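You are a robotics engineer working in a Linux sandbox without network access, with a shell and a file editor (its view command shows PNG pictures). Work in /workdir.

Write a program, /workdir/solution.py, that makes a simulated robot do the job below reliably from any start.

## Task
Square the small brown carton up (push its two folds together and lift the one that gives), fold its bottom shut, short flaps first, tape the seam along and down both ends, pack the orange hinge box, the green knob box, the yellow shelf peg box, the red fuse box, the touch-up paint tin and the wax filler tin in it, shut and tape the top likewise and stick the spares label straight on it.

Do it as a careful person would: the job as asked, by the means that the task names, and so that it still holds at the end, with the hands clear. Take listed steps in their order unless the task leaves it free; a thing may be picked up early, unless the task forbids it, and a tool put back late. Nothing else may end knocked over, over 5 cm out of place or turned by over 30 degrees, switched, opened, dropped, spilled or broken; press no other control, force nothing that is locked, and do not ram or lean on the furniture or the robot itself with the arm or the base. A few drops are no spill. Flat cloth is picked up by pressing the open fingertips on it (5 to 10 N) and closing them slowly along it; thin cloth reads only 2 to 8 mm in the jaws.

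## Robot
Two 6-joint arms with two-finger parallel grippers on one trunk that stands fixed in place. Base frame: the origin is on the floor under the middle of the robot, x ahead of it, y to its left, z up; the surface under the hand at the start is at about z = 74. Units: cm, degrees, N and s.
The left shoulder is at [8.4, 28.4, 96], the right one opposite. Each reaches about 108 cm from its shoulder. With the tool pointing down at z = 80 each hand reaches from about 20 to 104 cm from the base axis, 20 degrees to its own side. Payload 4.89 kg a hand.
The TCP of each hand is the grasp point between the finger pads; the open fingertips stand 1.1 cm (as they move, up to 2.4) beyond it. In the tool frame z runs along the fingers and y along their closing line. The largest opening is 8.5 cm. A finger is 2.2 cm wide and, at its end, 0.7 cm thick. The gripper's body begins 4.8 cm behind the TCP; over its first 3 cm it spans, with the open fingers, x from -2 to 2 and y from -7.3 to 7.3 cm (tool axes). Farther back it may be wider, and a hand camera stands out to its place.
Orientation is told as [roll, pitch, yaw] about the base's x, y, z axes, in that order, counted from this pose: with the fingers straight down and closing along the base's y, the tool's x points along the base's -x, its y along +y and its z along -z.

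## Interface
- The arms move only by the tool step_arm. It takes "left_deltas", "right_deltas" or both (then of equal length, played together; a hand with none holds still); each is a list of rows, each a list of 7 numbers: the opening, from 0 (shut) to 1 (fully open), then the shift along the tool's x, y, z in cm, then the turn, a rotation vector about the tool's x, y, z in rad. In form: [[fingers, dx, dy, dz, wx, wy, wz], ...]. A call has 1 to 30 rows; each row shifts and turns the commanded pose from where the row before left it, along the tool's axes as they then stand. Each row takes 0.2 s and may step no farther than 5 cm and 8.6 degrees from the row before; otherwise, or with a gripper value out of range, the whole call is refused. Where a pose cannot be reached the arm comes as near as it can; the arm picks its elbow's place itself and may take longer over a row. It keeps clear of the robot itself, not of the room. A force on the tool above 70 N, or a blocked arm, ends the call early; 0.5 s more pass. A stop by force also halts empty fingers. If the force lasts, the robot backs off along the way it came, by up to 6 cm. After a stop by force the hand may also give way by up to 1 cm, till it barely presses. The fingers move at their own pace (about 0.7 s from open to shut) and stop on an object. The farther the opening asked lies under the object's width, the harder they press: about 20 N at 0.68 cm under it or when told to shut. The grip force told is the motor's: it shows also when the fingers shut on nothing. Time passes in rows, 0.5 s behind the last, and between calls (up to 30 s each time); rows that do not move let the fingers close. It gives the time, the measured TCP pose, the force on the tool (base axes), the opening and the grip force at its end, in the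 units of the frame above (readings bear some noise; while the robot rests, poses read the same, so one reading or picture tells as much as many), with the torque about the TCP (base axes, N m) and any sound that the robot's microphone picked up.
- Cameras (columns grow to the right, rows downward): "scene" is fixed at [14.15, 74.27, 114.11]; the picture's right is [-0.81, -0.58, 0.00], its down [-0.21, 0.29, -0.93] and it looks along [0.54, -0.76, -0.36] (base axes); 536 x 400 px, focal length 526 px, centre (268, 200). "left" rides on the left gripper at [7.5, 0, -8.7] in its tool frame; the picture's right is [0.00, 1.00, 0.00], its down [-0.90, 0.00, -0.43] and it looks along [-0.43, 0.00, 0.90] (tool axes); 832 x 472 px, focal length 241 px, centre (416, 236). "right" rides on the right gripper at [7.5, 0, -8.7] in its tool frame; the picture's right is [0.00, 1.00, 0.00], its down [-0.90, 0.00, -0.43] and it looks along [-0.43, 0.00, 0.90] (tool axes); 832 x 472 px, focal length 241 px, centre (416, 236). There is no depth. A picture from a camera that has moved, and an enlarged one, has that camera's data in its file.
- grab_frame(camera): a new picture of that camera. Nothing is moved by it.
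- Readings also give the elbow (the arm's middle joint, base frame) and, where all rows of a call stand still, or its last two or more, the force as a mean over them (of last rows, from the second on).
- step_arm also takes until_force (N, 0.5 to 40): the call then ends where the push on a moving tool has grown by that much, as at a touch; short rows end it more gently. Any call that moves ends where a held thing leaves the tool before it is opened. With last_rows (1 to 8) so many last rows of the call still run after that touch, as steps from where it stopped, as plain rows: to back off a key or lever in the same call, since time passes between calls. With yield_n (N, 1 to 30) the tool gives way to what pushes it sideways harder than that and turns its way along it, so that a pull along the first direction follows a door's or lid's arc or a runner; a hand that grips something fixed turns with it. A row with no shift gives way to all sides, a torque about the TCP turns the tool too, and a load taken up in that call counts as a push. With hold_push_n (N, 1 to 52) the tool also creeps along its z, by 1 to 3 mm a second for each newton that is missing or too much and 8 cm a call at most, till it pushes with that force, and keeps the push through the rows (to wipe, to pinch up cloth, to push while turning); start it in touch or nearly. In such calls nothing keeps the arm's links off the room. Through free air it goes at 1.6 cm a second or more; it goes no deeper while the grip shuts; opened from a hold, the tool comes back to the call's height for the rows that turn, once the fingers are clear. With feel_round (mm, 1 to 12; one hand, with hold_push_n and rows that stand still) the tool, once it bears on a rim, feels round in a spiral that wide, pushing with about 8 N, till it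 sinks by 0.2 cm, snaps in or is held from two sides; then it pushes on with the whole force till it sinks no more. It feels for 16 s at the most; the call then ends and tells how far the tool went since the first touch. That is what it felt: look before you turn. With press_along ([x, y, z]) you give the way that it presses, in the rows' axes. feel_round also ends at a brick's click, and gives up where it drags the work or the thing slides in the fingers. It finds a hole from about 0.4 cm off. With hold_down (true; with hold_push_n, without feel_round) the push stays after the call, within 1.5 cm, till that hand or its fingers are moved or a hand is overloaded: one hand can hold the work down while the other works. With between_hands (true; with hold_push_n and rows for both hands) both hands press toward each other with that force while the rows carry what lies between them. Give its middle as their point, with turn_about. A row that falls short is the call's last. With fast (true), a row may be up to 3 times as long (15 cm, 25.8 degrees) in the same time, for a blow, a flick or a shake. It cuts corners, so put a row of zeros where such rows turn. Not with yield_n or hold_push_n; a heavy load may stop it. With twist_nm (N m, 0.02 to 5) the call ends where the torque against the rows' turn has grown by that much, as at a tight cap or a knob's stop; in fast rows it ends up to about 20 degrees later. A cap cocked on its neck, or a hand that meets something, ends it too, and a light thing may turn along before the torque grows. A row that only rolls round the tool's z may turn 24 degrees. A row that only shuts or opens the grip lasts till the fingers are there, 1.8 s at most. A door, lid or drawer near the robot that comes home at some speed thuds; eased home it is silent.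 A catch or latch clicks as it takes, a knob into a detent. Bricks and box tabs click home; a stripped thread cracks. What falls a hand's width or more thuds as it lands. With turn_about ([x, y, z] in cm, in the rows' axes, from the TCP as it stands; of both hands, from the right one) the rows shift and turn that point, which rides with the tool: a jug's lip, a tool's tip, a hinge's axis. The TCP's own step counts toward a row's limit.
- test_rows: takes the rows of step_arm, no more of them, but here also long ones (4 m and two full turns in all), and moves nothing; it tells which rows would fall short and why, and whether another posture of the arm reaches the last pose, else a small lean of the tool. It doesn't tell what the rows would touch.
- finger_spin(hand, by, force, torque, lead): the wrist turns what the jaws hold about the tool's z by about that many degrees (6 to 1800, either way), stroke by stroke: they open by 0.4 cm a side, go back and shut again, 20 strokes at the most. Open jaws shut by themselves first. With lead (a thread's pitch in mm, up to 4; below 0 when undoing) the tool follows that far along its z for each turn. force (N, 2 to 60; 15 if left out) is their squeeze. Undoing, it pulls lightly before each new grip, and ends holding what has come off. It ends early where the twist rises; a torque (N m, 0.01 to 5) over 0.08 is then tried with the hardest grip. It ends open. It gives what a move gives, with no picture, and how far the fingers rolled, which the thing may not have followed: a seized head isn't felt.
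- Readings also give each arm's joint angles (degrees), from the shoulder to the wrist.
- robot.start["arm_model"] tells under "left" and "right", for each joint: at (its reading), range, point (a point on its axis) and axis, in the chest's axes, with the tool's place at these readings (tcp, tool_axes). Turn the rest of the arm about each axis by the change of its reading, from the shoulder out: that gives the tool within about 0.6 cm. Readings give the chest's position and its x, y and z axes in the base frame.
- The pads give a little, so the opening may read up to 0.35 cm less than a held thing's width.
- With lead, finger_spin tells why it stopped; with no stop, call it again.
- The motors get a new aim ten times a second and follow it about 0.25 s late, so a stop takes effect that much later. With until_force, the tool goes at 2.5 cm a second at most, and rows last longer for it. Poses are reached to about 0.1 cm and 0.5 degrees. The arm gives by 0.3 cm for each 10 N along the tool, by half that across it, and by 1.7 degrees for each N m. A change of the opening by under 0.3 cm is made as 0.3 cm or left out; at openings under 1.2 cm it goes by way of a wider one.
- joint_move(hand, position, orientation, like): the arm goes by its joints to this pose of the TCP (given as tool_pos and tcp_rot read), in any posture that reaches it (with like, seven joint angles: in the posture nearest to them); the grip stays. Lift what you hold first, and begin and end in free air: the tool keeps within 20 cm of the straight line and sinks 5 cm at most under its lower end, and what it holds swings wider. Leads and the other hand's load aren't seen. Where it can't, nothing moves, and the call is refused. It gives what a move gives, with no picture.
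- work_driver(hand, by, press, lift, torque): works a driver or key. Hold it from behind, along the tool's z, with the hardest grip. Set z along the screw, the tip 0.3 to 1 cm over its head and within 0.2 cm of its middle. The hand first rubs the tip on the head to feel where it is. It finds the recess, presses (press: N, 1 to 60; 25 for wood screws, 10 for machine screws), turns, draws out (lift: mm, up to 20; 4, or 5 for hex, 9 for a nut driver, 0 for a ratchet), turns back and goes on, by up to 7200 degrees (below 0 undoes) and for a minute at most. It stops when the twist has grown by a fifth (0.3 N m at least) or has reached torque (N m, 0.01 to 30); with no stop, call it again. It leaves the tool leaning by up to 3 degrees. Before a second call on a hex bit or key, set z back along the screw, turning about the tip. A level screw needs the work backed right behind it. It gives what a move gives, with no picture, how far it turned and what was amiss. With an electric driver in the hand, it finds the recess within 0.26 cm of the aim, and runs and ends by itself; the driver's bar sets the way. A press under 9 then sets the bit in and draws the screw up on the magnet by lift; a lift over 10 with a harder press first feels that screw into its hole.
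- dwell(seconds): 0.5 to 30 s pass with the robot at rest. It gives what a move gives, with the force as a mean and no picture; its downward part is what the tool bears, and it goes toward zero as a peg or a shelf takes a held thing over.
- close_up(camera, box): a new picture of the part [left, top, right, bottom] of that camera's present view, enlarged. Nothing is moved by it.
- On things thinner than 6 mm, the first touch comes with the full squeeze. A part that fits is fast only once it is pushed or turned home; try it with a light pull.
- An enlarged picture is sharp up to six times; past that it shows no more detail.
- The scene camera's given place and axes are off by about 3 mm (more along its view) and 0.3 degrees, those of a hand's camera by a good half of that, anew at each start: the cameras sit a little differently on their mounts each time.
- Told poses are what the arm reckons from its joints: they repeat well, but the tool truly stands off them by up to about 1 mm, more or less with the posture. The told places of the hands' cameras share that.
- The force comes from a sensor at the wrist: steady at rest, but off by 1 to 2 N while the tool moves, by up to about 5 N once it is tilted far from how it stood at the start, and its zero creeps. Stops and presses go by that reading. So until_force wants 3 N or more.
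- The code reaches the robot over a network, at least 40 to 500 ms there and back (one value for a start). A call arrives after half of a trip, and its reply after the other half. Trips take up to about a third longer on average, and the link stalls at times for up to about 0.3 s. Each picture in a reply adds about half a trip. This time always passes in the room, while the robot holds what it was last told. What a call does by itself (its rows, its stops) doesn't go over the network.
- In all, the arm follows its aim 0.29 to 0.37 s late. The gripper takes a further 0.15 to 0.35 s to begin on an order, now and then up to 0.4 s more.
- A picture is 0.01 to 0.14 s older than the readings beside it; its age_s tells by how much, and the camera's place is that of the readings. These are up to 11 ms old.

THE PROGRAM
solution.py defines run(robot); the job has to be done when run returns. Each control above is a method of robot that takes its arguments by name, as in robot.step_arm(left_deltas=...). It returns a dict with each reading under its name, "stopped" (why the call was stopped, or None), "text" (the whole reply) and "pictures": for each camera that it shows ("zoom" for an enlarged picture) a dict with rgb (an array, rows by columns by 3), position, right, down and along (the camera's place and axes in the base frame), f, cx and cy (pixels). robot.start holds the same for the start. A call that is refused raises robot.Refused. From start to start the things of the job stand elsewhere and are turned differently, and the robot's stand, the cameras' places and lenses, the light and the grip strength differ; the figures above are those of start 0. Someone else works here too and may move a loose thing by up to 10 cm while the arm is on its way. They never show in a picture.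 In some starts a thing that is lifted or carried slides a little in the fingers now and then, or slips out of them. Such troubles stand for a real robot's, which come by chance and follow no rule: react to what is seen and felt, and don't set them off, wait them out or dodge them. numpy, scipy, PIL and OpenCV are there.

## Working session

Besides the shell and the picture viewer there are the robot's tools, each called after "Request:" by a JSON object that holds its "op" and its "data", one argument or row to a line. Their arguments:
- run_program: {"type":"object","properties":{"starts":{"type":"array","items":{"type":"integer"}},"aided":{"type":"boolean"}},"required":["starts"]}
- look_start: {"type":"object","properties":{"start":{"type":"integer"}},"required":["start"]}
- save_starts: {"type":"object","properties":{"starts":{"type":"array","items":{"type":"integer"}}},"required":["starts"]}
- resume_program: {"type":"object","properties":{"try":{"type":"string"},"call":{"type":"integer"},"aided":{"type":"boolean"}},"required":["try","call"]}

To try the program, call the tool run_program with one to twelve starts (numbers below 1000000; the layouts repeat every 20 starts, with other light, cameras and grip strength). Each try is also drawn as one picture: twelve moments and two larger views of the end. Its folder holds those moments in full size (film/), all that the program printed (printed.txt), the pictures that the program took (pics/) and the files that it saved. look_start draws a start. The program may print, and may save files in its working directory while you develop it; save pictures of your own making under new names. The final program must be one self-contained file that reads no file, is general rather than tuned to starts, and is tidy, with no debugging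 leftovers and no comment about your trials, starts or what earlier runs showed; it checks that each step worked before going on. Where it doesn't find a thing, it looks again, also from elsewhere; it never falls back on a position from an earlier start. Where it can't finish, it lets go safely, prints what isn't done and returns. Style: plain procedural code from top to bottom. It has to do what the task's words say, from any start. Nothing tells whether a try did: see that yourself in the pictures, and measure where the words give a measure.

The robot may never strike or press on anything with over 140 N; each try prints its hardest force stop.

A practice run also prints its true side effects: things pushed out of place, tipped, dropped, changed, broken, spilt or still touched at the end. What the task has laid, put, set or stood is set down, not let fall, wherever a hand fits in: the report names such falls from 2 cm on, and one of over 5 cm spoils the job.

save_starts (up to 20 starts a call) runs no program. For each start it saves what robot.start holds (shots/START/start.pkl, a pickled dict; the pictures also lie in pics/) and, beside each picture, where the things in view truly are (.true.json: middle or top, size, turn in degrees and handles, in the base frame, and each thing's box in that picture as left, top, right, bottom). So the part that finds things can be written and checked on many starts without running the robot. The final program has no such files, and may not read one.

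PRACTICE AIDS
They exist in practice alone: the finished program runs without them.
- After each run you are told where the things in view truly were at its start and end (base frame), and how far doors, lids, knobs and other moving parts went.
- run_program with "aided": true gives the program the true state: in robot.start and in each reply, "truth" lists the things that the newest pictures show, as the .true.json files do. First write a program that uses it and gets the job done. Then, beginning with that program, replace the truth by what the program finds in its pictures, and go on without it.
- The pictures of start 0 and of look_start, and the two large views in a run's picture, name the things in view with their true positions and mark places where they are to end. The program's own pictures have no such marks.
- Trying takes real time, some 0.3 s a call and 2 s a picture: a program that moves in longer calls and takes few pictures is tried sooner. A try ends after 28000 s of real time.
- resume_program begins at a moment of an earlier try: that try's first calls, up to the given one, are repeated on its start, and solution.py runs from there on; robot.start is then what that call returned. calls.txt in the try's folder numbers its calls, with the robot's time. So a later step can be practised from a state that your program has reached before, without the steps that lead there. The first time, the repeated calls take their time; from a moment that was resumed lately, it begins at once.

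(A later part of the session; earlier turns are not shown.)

```bash
cd /workdir && wc -l src/*.py && ls runs | tail -30
```

```text
  258 src/a_core.py
  321 src/b_see.py
  282 src/c_square.py
  420 src/d_close.py
  260 src/e_pack.py
  118 src/f_label.py
   60 src/z_run.py
 1719 total
062_start34
063_start25
064_start100
064_start101
064_start102
064_start91
064_start92
064_start93
064_start94
064_start95
064_start96
064_start97
064_start98
064_start99
065_start95
066_start101
067_start95
068_start99
069_start103
069_start104
069_start105
069_start106
069_start107
069_start108
069_start109
069_start110
069_start111
069_start112
069_start113
069_start114
```

```bash
cd /workdir && cat src/a_core.py src/b_see.py
```

```text
"""Set up a flat carton, close and tape its bottom, pack it, close and tape its top and label it.

Lengths are in cm, angles in degrees. A pose is (position, 3x3 orientation) in the base frame.
A place is (x, y, heading). In the carton's own frame, y runs along the seam and x across it.
"""
import itertools

import cv2
import numpy as np
from scipy.spatial.transform import Rotation

X, Y, Z = np.eye(3)
DOWN = np.diag([-1.0, 1.0, -1.0])      # fingers down, closing along y, camera toward the robot
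HANDS = ("left", "right")
SIDE = {"left": 1, "right": -1}
TABLE = 74.0
SHOULDER = {hand: np.array([8, 41.6 * side, 95.5]) for hand, side in SIDE.items()}
REACH = 87.5                           # from the shoulder to the wrist
WRIST = 24.4                           # from the wrist to the TCP

S = {}                                 # the robot, its last reply, the commanded poses, what was found


class Failed(Exception):
    """A step that could not be made to work."""


# ---------------------------------------------------------------- geometry

def vec(*a):
    return np.array(a, float)


def unit(v):
    return np.asarray(v, float) / np.linalg.norm(v)


def rot(axis, angle):
    return Rotation.from_rotvec(unit(axis) * np.radians(angle)).as_matrix()


def sin(angle):
    return np.sin(np.radians(angle))


def cos(angle):
    return np.cos(np.radians(angle))


def wrap(angle, period=360):
    return (angle + period / 2) % period - period / 2


def world(place, points):
    """Points given in the frame of a place on the table (z above the table), in the base frame."""
    return np.asarray(points, float) @ rot(Z, place[2]).T + vec(place[0], place[1], TABLE)


def block(xs, ys, zs):
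    return np.array([(x, y, z) for x in xs for y in ys for z in zs], float)


def drum(x, y, radius, zs):
    return np.array([(x + radius * cos(a), y + radius * sin(a), z) for a in range(0, 360, 12) for z in zs])


def leaning(out, lean, up=Z):
    """Fingers along -up, the hand leaning toward `out`, the camera on that side."""
    z = -(up * cos(lean) + out * sin(lean))
    x = unit(out - z * (z @ out))
    return np.column_stack([x, np.cross(z, x), z])


def moved(pose, shift):
    return pose[0] + shift, pose[1]


def between(a, b, n):
    turn = Rotation.from_matrix(a[1].T @ b[1]).as_rotvec()
    return [(a[0] + (b[0] - a[0]) * k / n, a[1] @ Rotation.from_rotvec(turn * k / n).as_matrix())
            for k in range(1, n + 1)]


def steps(a, b, length, angle):
    turn = np.degrees(Rotation.from_matrix(a[1].T @ b[1]).magnitude())
    return max(1, int(np.ceil(max(np.linalg.norm(b[0] - a[0]) / length, turn / angle) - 1e-6)))


def hand_outline(pose, opening):
    """Points on the gripper."""
    y = opening / 2
    points = np.vstack([block((-1.1, 0, 1.1), (-y - 0.7, y + 0.7), (2,)), block((-1.1, 1.1), (-y - 1.3, y + 1.3), (-1,)),
                        block((-1.9, 1.9), (-7.2, 7.2), (-5.5, -9)), block((9.4,), (-2.2, 2.2), (-7.3, -10.5)),
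                        block((-6.6,), (-2, 2), (-8, -13)), drum(0, 0, 5.5, (-17,))])
    return pose[0] + points @ pose[1].T


def box_gap(place, sizes, points):
    """How near these points come to a box on the table, given by its half length, half width and height."""
    outside = np.abs((points - world(place, (0, 0, 0))) @ rot(Z, place[2])) - sizes
    return (np.linalg.norm(np.maximum(outside, 0), axis=1) + np.minimum(outside.max(1), 0)).min()


def wrist_offset(hand, pose):
    return pose[0] - WRIST * pose[1][:, 2] - SHOULDER[hand]


def leaned_in(hand, pose):
    """The pose, leaned toward the shoulder as far as the arm's reach needs it."""
    offset = wrist_offset(hand, pose)
    axis = np.cross(pose[1][:, 2], unit(offset))
    return pose[0], rot(axis, np.degrees(max(np.linalg.norm(offset) - REACH, 0) / WRIST / np.linalg.norm(axis))) @ pose[1]


def drawn_in(hand, pose):
    """The pose, shifted toward the shoulder as far as the arm's reach needs it."""
    offset = wrist_offset(hand, pose)
    most = np.sqrt(REACH ** 2 - offset[2] ** 2)
    return moved(pose, np.r_[offset[:2], 0] * min(most / np.hypot(*offset[:2]) - 1, 0))


# ---------------------------------------------------------------- motion

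def measured(hand):
    reply = S["reply"]
    turn = Rotation.from_euler("xyz", reply[hand + "_tcp_rot"], degrees=True).as_matrix()
    return np.array(reply[hand + "_tool_pos"], float), turn @ DOWN


def width(hand):
    return S["reply"][hand + "_width"]


def grip_force(hand):
    return S["reply"][hand + "_gripper_force"]


def tare(*hands):
    for hand in hands:
        S["zero", hand] = np.array(S["reply"][hand + "_force"], float)


def force(hand):
    return np.array(S["reply"][hand + "_force"], float) - S["zero", hand]


def begin(robot):
    S.clear()
    S.update(robot=robot, reply=robot.start, items={}, packed=set(), lost={})
    for hand in HANDS:
        S[hand] = measured(hand)
        S["opening", hand], S["load", hand] = min(8.5, width(hand)), None
    tare(*HANDS)


def play(left=None, right=None, **options):
    """Take the hands through lists of poses, together. Tells why the robot stopped, if it did."""
    paths = {hand: list(path) for hand, path in zip(HANDS, (left, right)) if path is not None}
    fine = {hand: [] for hand in paths}
    for i in range(max(map(len, paths.values()))):
        legs = {hand: (fine[hand][-1] if i else S[hand], path[min(i, len(path) - 1)]) for hand, path in paths.items()}
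        n = max(steps(a, b, 4.8, 8.4) for a, b in legs.values())
        for hand, (a, b) in legs.items():
            fine[hand] += between(a, b, n)
    for first in range(0, len(fine[hand]), 30):
        rows = {}
        for hand, path in fine.items():
            rows[hand + "_deltas"] = []
            for p, R in path[first:first + 30]:
                p0, R0 = S[hand]
                row = np.r_[S["opening", hand] / 8.5, R0.T @ (p - p0), Rotation.from_matrix(R0.T @ R).as_rotvec()]
                rows[hand + "_deltas"].append(row.tolist())
                S[hand] = p, R
        S["reply"] = S["robot"].step_arm(**rows, **options)
        for hand in HANDS:
            if S["load", hand] and (width(hand) < S["load", hand]["least"] or grip_force(hand) < 2.5):
                name, S["load", hand] = S["load", hand]["name"], None
                S["lost"][name] = measured(hand)[0]
                raise Failed(f"the {name} slipped out of the fingers")
        if S["reply"]["stopped"]:
            for hand in HANDS:
                S[hand] = measured(hand)
            return S["reply"]["stopped"]
    return None


def go(left=None, right=None, speed=4.0, turn=8.0, **options):
    """Straight moves to poses, at so many cm and degrees a row."""
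    goals = {hand: pose for hand, pose in zip(HANDS, (left, right)) if pose is not None}
    n = max(steps(S[hand], pose, speed, turn) for hand, pose in goals.items())
    return play(**{hand: between(S[hand], pose, n) for hand, pose in goals.items()}, **options)


def travel(left=None, right=None, speed=4.0, turn=8.0, slack=0.8):
    """Straight moves that have to arrive. What the hands miss by is made good by their next move."""
    goals = {hand: pose for hand, pose in zip(HANDS, (left, right)) if pose is not None}
    for attempt in range(3):
        stop = go(**goals, speed=speed, turn=turn)
        for hand in goals:
            if steps(S[hand], measured(hand), 0.25, 0.7) > 1:
                S[hand] = measured(hand)
        if not stop and all(np.linalg.norm(S[hand][0] - pose[0]) < slack for hand, pose in goals.items()):
            return
        if stop and "left the tool" not in stop:
            break
    raise Failed(f"a hand did not get to its place ({stop or 'out of reach'})")


def set_opening(**openings):
    """The openings, in cm, that the next rows ask for."""
    for hand, opening in openings.items():
        S["opening", hand] = float(np.clip(opening, 0, 8.5))


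def grip(hand, opening):
    S["load", hand] = None
    set_opening(**{hand: opening})
    play(**{hand: [S[hand]]})


def grasp(hand, name, least, most, openings=(0,)):
    """Closes on a thing of about that width, through these openings, until it is held firmly.

    From then on, every move checks that it is still there."""
    before = S["opening", hand]
    for opening in openings:
        grip(hand, opening)
        if grip_force(hand) > 8:
            break
    if least < width(hand) < most and grip_force(hand) > 6:
        S["load", hand] = dict(name=name, least=least - 0.3)
        return True
    grip(hand, before)
    return False


def wrist_roll(hand, pose):
    """About how far the last joint is turned from its middle, where the camera faces the robot."""
    offset = wrist_offset(hand, pose)
    arm = np.degrees(np.arctan2(offset[1], offset[0]) + SIDE[hand] * np.arcsin(13.3 / np.hypot(*offset[:2])))
    return wrap(np.degrees(np.arctan2(pose[1][1, 1], pose[1][0, 1])) - 90 - arm)


def swivel(hand, goal):
    """A move in which the hand turns about the vertical the way that its last joint allows."""
    first, last = wrist_roll(hand, S[hand]), wrist_roll(hand, goal)
    if abs(last - first) > 110:
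        half = (last - first) / 2
        middle = between((S[hand][0], rot(Z, half) @ S[hand][1]), (goal[0], rot(Z, -half) @ goal[1]), 2)[0]
        travel(**{hand: drawn_in(hand, middle)}, slack=4)
    travel(**{hand: goal}, slack=4)


def raise_hands(z, hands=HANDS):
    goals = {hand: leaned_in(hand, moved(S[hand], Z * (z - S[hand][0][2]))) for hand in hands if S[hand][0][2] < z - 0.1}
    if goals:
        travel(**goals, slack=4)


# ---------------------------------------------------------------- pictures

CAMERA = vec(7.5, 0, -8.7)             # in the tool frame
CAMERA_AXES = np.column_stack([vec(0, 1, 0), vec(-0.9024, 0, -0.431), vec(-0.431, 0, 0.9024)])
FINGER_ROW = 268                       # below this row the fingers come into the picture

# Colours as ranges of hue (degrees) and saturation in the plane of log(red / green), log(blue / green).
TABLE_COLOUR = vec(-0.15, 0.11)
CARD = (-75, -44, 0.2, 0.55)
TAPE = (-70, -44, 0.55, 0.95)
BLUE = (120, 160, 0.36, 2)

# Things to pack: length, width and height, whether round, and colour.
ITEMS = {
    "orange hinge box": ((8.5, 5.0, 3.6), False, (-66, -38, 0.72, 3)),
    "green knob box": ((7.0, 3.6, 3.6), False, (-160, -120, 0.35, 3)),
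    "yellow shelf peg box": ((5.5, 4.0, 2.6), False, (-95, -70, 0.6, 3)),
    "red fuse box": ((5.0, 3.0, 2.8), False, (-22, 12, 0.4, 3)),
    "touch-up paint tin": ((4.6, 4.6, 4.0), True, (115, 165, 0.28, 2)),
    "wax filler tin": ((5.0, 5.0, 2.4), True, (-52, -25, 0.3, 0.75)),
}


def project(picture, points):
    d = np.asarray(points, float) - picture["position"]
    depth = np.maximum(d @ picture["along"], 1e-3)
    return np.stack([picture["cx"] + picture["f"] * (d @ picture["right"]) / depth,
                     picture["cy"] + picture["f"] * (d @ picture["down"]) / depth], -1)


def sample(image, pixels):
    pixels = np.clip(pixels - 0.5, -1e4, 1e4).astype(np.float32)
    return cv2.remap(image, pixels[..., 0], pixels[..., 1], cv2.INTER_LINEAR, borderValue=0)


def develop(picture, hand, opening):
    """Adds the colours relative to the table, and which pixels the gripper leaves free."""
    light = np.log(cv2.GaussianBlur(picture["rgb"].astype(np.float32), (0, 0), 0.8) + 4)
    colour = np.dstack([light[..., 0] - light[..., 1], light[..., 2] - light[..., 1], light[..., 1]])
    rows, columns = np.indices(colour.shape[:2])
    across, down = (columns - picture["cx"]) / picture["f"], (rows - picture["cy"]) / picture["f"]
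    picture["free"] = ((down < (FINGER_ROW - 236) / 241) | (down < 0.58) & (np.abs(across) < 0.041 * opening - 0.03))
    if ("table colour", hand) not in S:
        pixels = project(picture, block(np.arange(62, 92), np.arange(-45, 55), (TABLE,)))[None]
        seen = sample(colour, pixels)[sample(picture["free"].astype(np.float32), pixels) > 0.99]
        blueness = seen[:, 1] - seen[:, 0]
        S["table colour", hand] = np.median(seen[np.abs(blueness - np.percentile(blueness, 72)) < 0.08], 0)
    red, blue, picture["light"] = np.moveaxis(colour - S["table colour", hand], -1, 0)
    picture["off table"] = np.hypot(red, blue)
    red, blue = red + TABLE_COLOUR[0], blue + TABLE_COLOUR[1]
    picture["hue"], picture["saturation"] = np.degrees(np.arctan2(blue, red)), np.hypot(red, blue)
    return picture


def photo(hand, points=None):
    """A picture from a hand; with points, enlarged to the part that shows them."""
    box = None
    if points is not None:
        p, R = measured(hand)
        right, down, along = (R @ CAMERA_AXES).T
        view = dict(position=p + R @ CAMERA, right=right, down=down, along=along, f=241.3, cx=416, cy=236)
        pixels = project(view, points)
        low, high = np.maximum(pixels.min(0), 0), np.minimum(pixels.max(0), (832, 472))
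        if (high - low).min() > 20:
            box = [int(v) for v in (*low, *high)]
    if box:
        picture = S["robot"].close_up(camera=hand, box=box)["pictures"]["zoom"]
    else:
        picture = S["robot"].grab_frame(camera=hand)["pictures"][hand]
    return develop(dict(picture), hand, width(hand))


def ramp(values, low, high):
    return np.clip((values - low) / (high - low), 0, 1).astype(np.float32)


def like(picture, colour):
    """1 where the picture has that colour, else 0."""
    hue, saturation = picture["hue"], picture["saturation"]
    return (ramp(hue - colour[0], -3, 3) * ramp(colour[1] - hue, -3, 3)
            * ramp(saturation / colour[2], 0.85, 1.15) * ramp(saturation / colour[3], 1.1, 0.9))


def white(picture):
    return ramp(picture["saturation"], 0.2, 0.12) * ramp(picture["light"], 0.05, 0.35)


def not_table(picture):
    return np.maximum(ramp(picture["off table"], 0.06, 0.17), ramp(picture["light"], -0.55, -0.85))


GRID = 0.25                            # cell of the plans of the table
PLAN_X, PLAN_Y = np.arange(35, 118, GRID), np.arange(-72, 78, GRID)


def plan(picture, image, height):
    """An image drawn on a level plane that high above the table; rows are x, columns y."""
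    x, y = np.meshgrid(PLAN_X, PLAN_Y, indexing="ij")
    pixels = project(picture, np.dstack([x, y, np.full_like(x, TABLE + height)]))
    return sample(image * picture["free"].astype(np.float32), pixels)


def cells(points):
    """Base-frame points as (column, row) of a plan."""
    points = np.asarray(points)
    return np.stack([points[..., 1] - PLAN_Y[0], points[..., 0] - PLAN_X[0]], -1) / GRID


def on_plan(layer, points):
    return sample(layer.astype(np.float32), cells(points)[None] + 0.5)[0]


def mean_near(layer, radius):
    """The mean of a plan over a disc around each cell."""
    n = 2 * int(radius / GRID) + 1
    disc = cv2.getStructuringElement(cv2.MORPH_ELLIPSE, (n, n)).astype(np.float32)
    return cv2.filter2D(layer, -1, disc / disc.sum(), borderType=cv2.BORDER_CONSTANT)


def peak(layer):
    i, j = np.unravel_index(layer.argmax(), layer.shape)
    return layer[i, j], vec(PLAN_X[i], PLAN_Y[j])


def around(point, radius):
    """A plan of the cells within that radius of a point."""
    return (np.hypot(PLAN_X[:, None] - point[0], PLAN_Y - point[1]) <= radius).astype(np.float32)


def match(picture, image, corners, headings, guess, where):
    """Where the silhouette of a convex thing best fills an image with nothing around it: (score, place)."""
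    height, eye = corners[:, 2].mean(), picture["position"]
    layer = plan(picture, image, height)
    best = (-np.inf, None)
    for heading in headings:
        points = world((*guess[:2], heading), corners)
        shadow = (eye + (points - eye) * ((eye[2] - TABLE - height) / (eye[2] - points[:, 2:])))[:, :2] - guess[:2]
        n = int(np.abs(shadow).max() / GRID) + 5
        inside = np.zeros((2 * n + 1, 2 * n + 1), np.float32)
        cv2.fillConvexPoly(inside, cv2.convexHull(np.int32(np.round(shadow[:, ::-1] / GRID + n))), 1)
        rim = cv2.dilate(inside, cv2.getStructuringElement(cv2.MORPH_ELLIPSE, (9, 9))) - inside
        score, spot = peak(cv2.filter2D(layer, -1, inside / inside.sum() - 0.7 * rim / rim.sum()) * where)
        if score > best[0]:
            best = (score, np.r_[spot, heading])
    return best


def fit(parts, place, reaches=(1.5, 0.8, 0.5, 0.4), turns=True):
    """Moves a place until the outlines of convex parts, (picture, image, corners), lie on the images' edges.

    Returns the place and the share of the visible outline that has an edge under it."""
    place, share = np.array(place, float), 0.0
    for reach in reaches:
        slopes, misses, weights = [], [], []
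        for picture, image, corners in parts:
            points = world(place, corners)
            pixels = project(picture, points)
            scale = picture["f"] / np.linalg.norm(points.mean(0) - picture["position"])
            hull = cv2.convexHull(pixels.astype(np.float32), returnPoints=False)[:, 0]
            spots, normals = [], []
            for i, j in zip(hull, np.roll(hull, -1)):
                n = int(np.linalg.norm(pixels[j] - pixels[i]) / (0.3 * scale) + 0.5)
                if n:
                    along = unit(pixels[j] - pixels[i])
                    spots += [points[i] + (points[j] - points[i]) * (k + 0.5) / n for k in range(n)]
                    normals += [(along[1], -along[0])] * n
            spots, normals = np.array(spots), np.array(normals)
            at = project(picture, spots)
            offsets = np.arange(-reach - 0.3, reach + 0.31, 0.03)
            probes = at[:, None] + normals[:, None] * offsets[None, :, None] * scale
            seen = sample(picture["free"].astype(np.float32), probes).min(1) > 0.99
            sums = np.cumsum(sample(image, probes), 1)
            drop = (2 * sums[:, 10:-10] - sums[:, :-20] - sums[:, 20:]) / 10
            best = (drop * (1 - 0.25 * (offsets[10:-10] / reach) ** 2)).argmax(1)
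            motions = (X, Y, np.cross(Z, spots - vec(place[0], place[1], 0)) * np.radians(1) * turns)
            slope = [((project(picture, spots + 0.01 * m) - at) * normals).sum(1) * 100 / scale for m in motions]
            slopes.append(np.transpose(slope + [np.ones(len(at))])[seen])
            misses.append(offsets[10:-10][best][seen] + 0.015)
            weights.append(ramp(drop[np.arange(len(best)), best], 0.15, 0.45)[seen])
        slopes, misses, weights = map(np.concatenate, (slopes, misses, weights))
        if weights.sum() < 8:
            return place, 0.0
        change = np.zeros(4)              # x, y, heading, and how far blur swells the outline
        for spread in (reach, reach / 2, reach / 4, reach / 4):
            w = weights / (1 + ((misses - slopes @ change) / spread) ** 2) ** 2
            normal = slopes.T @ (slopes * w[:, None]) + np.diag([0.3, 0.3, 0.002, 0.15 * w.sum()])
            change = np.linalg.solve(normal, slopes.T @ (w * misses))
        place += change[:3]
        share = (weights * (np.abs(misses - slopes @ change) < 0.25)).mean()
    return place, share


def item_corners(name):
    size, is_round, _ = ITEMS[name]
    if is_round:
        return drum(0, 0, size[0] / 2, (0, size[2]))
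    return block((-size[0] / 2, size[0] / 2), (-size[1] / 2, size[1] / 2), (0, size[2]))


def see_item(picture, name, where=1.0, exact=False):
    """The place of an item, or None; `where` is a plan of the cells that it may lie in."""
    size, is_round, colour = ITEMS[name]
    solid = not_table(picture)
    if is_round:
        solid = np.maximum(solid, ramp(picture["light"], -0.35, -0.6))
    own = like(picture, colour) * (ramp(picture["light"], -0.2, -0.45) if is_round else 1)
    alone = ramp(mean_near(plan(picture, 1 - solid, size[2] / 2), 7), 0.15, 0.3)
    amount, spot = peak(mean_near(plan(picture, own, size[2]), 2) * alone * where)
    if amount < 0.08:
        return None
    corners = item_corners(name)
    score, place = match(picture, solid, corners, [0] if is_round else range(0, 180, 10), spot, around(spot, 4))
    if score < 0.4:
        return None
    fitted, share = fit([(picture, solid, corners)], place, (0.8, 0.6, 0.5), not is_round)
    return fitted if share > 0.45 else None if exact else place


# The flat carton about its middle: its folds lie at y = +-17.75, its flaps' ends at x = +-12.45.
FLAT = np.vstack([block((-12.45, 12.45), (17.6,), (0, 0.7)), block((-12.45, 12.45), (-17.4,), (0, 1.1)),
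                  block((-5, 5), (17.75, -17.75), (0.35, 0.8))])


def see_flat(pictures):
    cards = [like(picture, CARD) for picture in pictures]
    score, place = max((match(picture, card, FLAT, range(-60, 61, 4), picture["position"], 1.0)
                        for picture, card in zip(pictures, cards)), key=lambda found: found[0])
    place, share = fit([(picture, card, FLAT) for picture, card in zip(pictures, cards)], place)
    return place if score > 0.45 and share > 0.25 and score + share > 1.05 else None


# The squared carton: half its outer width and length, and the length of a flap.
WIDE, LONG, FLAP = 7.6, 10.85, 7.4
WALL = 10.1
CARDBOARD = 0.35


def standing(long=90, short=90):
    """The carton on end, its upper long and short flaps folded in by these angles."""
    hinge = S["middle"] + WALL / 2
    x, y = WIDE - CARDBOARD - FLAP * sin(long) + CARDBOARD * cos(long), LONG - FLAP * sin(short)
    return np.vstack([block((-WIDE, WIDE), (-10.4, 10.4), (0.1, hinge)),
                      block((-7.1, 7.1), (-LONG, LONG), (0.4, hinge - 0.2)),
                      block((-x, x), (-10.2, 10.2), (hinge + FLAP * cos(long) + CARDBOARD * sin(long),)),
                      block((-6.9, 6.9), (-y, y), (hinge - CARDBOARD + FLAP * cos(short),))])


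def lying(far, skew=0.0):
    """The carton on its side, open flaps toward the robot, its top that far to the right of its foot."""
    ends = (-WALL / 2 - FLAP, far)
    corners = np.vstack([block(ends, (-10.3, 10.3), (-WIDE, WIDE)), block(ends, (-LONG, LONG), (-7, 7))])
    return corners + np.outer(corners[:, 2], vec(0, -skew / 2 / WIDE, 0)) + Z * WIDE


def see_carton(pictures, shapes, guess):
    """The place of the carton, in one of these shapes, or None."""
    cards = [like(picture, CARD[:3] + TAPE[3:]) for picture in pictures]

    def fits(place):
        return [fit([(p, card, shape) for p, card in zip(pictures, cards)], place, (2.0, 1.0, 0.5, 0.4)) for shape in shapes]

    place, share = max(fits(guess), key=lambda found: found[1])
    if share < 0.65:
        seeds = [match(p, card, shapes[0], guess[2] + np.arange(-45, 46, 9), guess, around(guess, 16))[1]
                 for p, card in zip(pictures, cards)]
        place, share = max([(place, share)] + [found for seed in seeds for found in fits(seed)], key=lambda found: found[1])
    return place if share > 0.45 else None


# The gun about the middle of its handle, its nose along x.
GUN_ROLL = vec(13.2, 2.6, 0)
GUN_HANDLE = block((-6, 6), (-1, 1), (1.4, 4.4))


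def see_gun(picture):
    """The gun's place and how it lies: "hub up", "covered" (its handle is) or "fallen over". Both may be None."""
    roll, blue = like(picture, TAPE), like(picture, BLUE)
    rolls, handles = plan(picture, roll, 5.4), plan(picture, blue, 3.5)
    bodies = mean_near(plan(picture, not_table(picture), 4), 1)

    def share(layer, place, points):
        return on_plan(layer, world(place, points)).mean()

    handle, nose = block(np.arange(-5, 6), (-0.4, 0.4), (0,)), block((20, 22, 23.5), (-2.5,), (0,))
    amount, hub = peak(mean_near(plan(picture, blue, 5.4), 3) * ramp(mean_near(rolls, 5.5), 0.1, 0.45))
    if amount > 0.55:
        places = [np.r_[hub - (rot(Z, a) @ GUN_ROLL)[:2], a] for a in range(-180, 180, 2)]
        place = max(places, key=lambda p: share(handles, p, handle) + 0.5 * share(bodies, p, nose))
        if share(handles, place, handle) < 0.7:
            return place, "covered"
        parts = [(picture, like(picture, TAPE[:2] + (0.25, 2)), drum(*GUN_ROLL[:2], 5.5, (0.4, 5.4))),
                 (picture, blue, GUN_HANDLE)]
        return fit(parts, place, (1.2, 0.6, 0.4, 0.4))[0], "hub up"
    score, place = match(picture, blue, GUN_HANDLE, range(0, 180, 6), picture["position"], mean_near(rolls, 18) > 0.005)
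    place, outline = fit([(picture, blue, GUN_HANDLE)], place, (0.8, 0.5))
    if score < 0.55 or outline < 0.5:
        return None, None
    ahead, weights = block((8, 10, 13), (0,), (0,)), bodies + 4 * mean_near(rolls, 6)
    places = [np.r_[place[:2], wrap(place[2] + a)] for a in (0, 180)]
    return max(places, key=lambda p: share(weights, p, ahead)), "fallen over"


# The label about its middle, its free end toward -x. Its far end bears a dark band.
LABEL = (10.5, 7.0)
LABEL_BAND = 2.1
DISPENSER = 7.5


def label_paper(height):
    return block((-LABEL[0] / 2, LABEL[0] / 2 - LABEL_BAND), (-LABEL[1] / 2, LABEL[1] / 2), (height,))


def see_label(picture, height=DISPENSER, headings=range(-70, 71, 7), where=1.0):
    paper, bright = label_paper(height), white(picture)
    score, place = match(picture, bright, paper, headings, picture["position"], where)
    if score < 0.55:
        return None
    place, share = fit([(picture, bright, paper)], place, (0.8, 0.5, 0.4))
    return place if share > 0.6 else None
```

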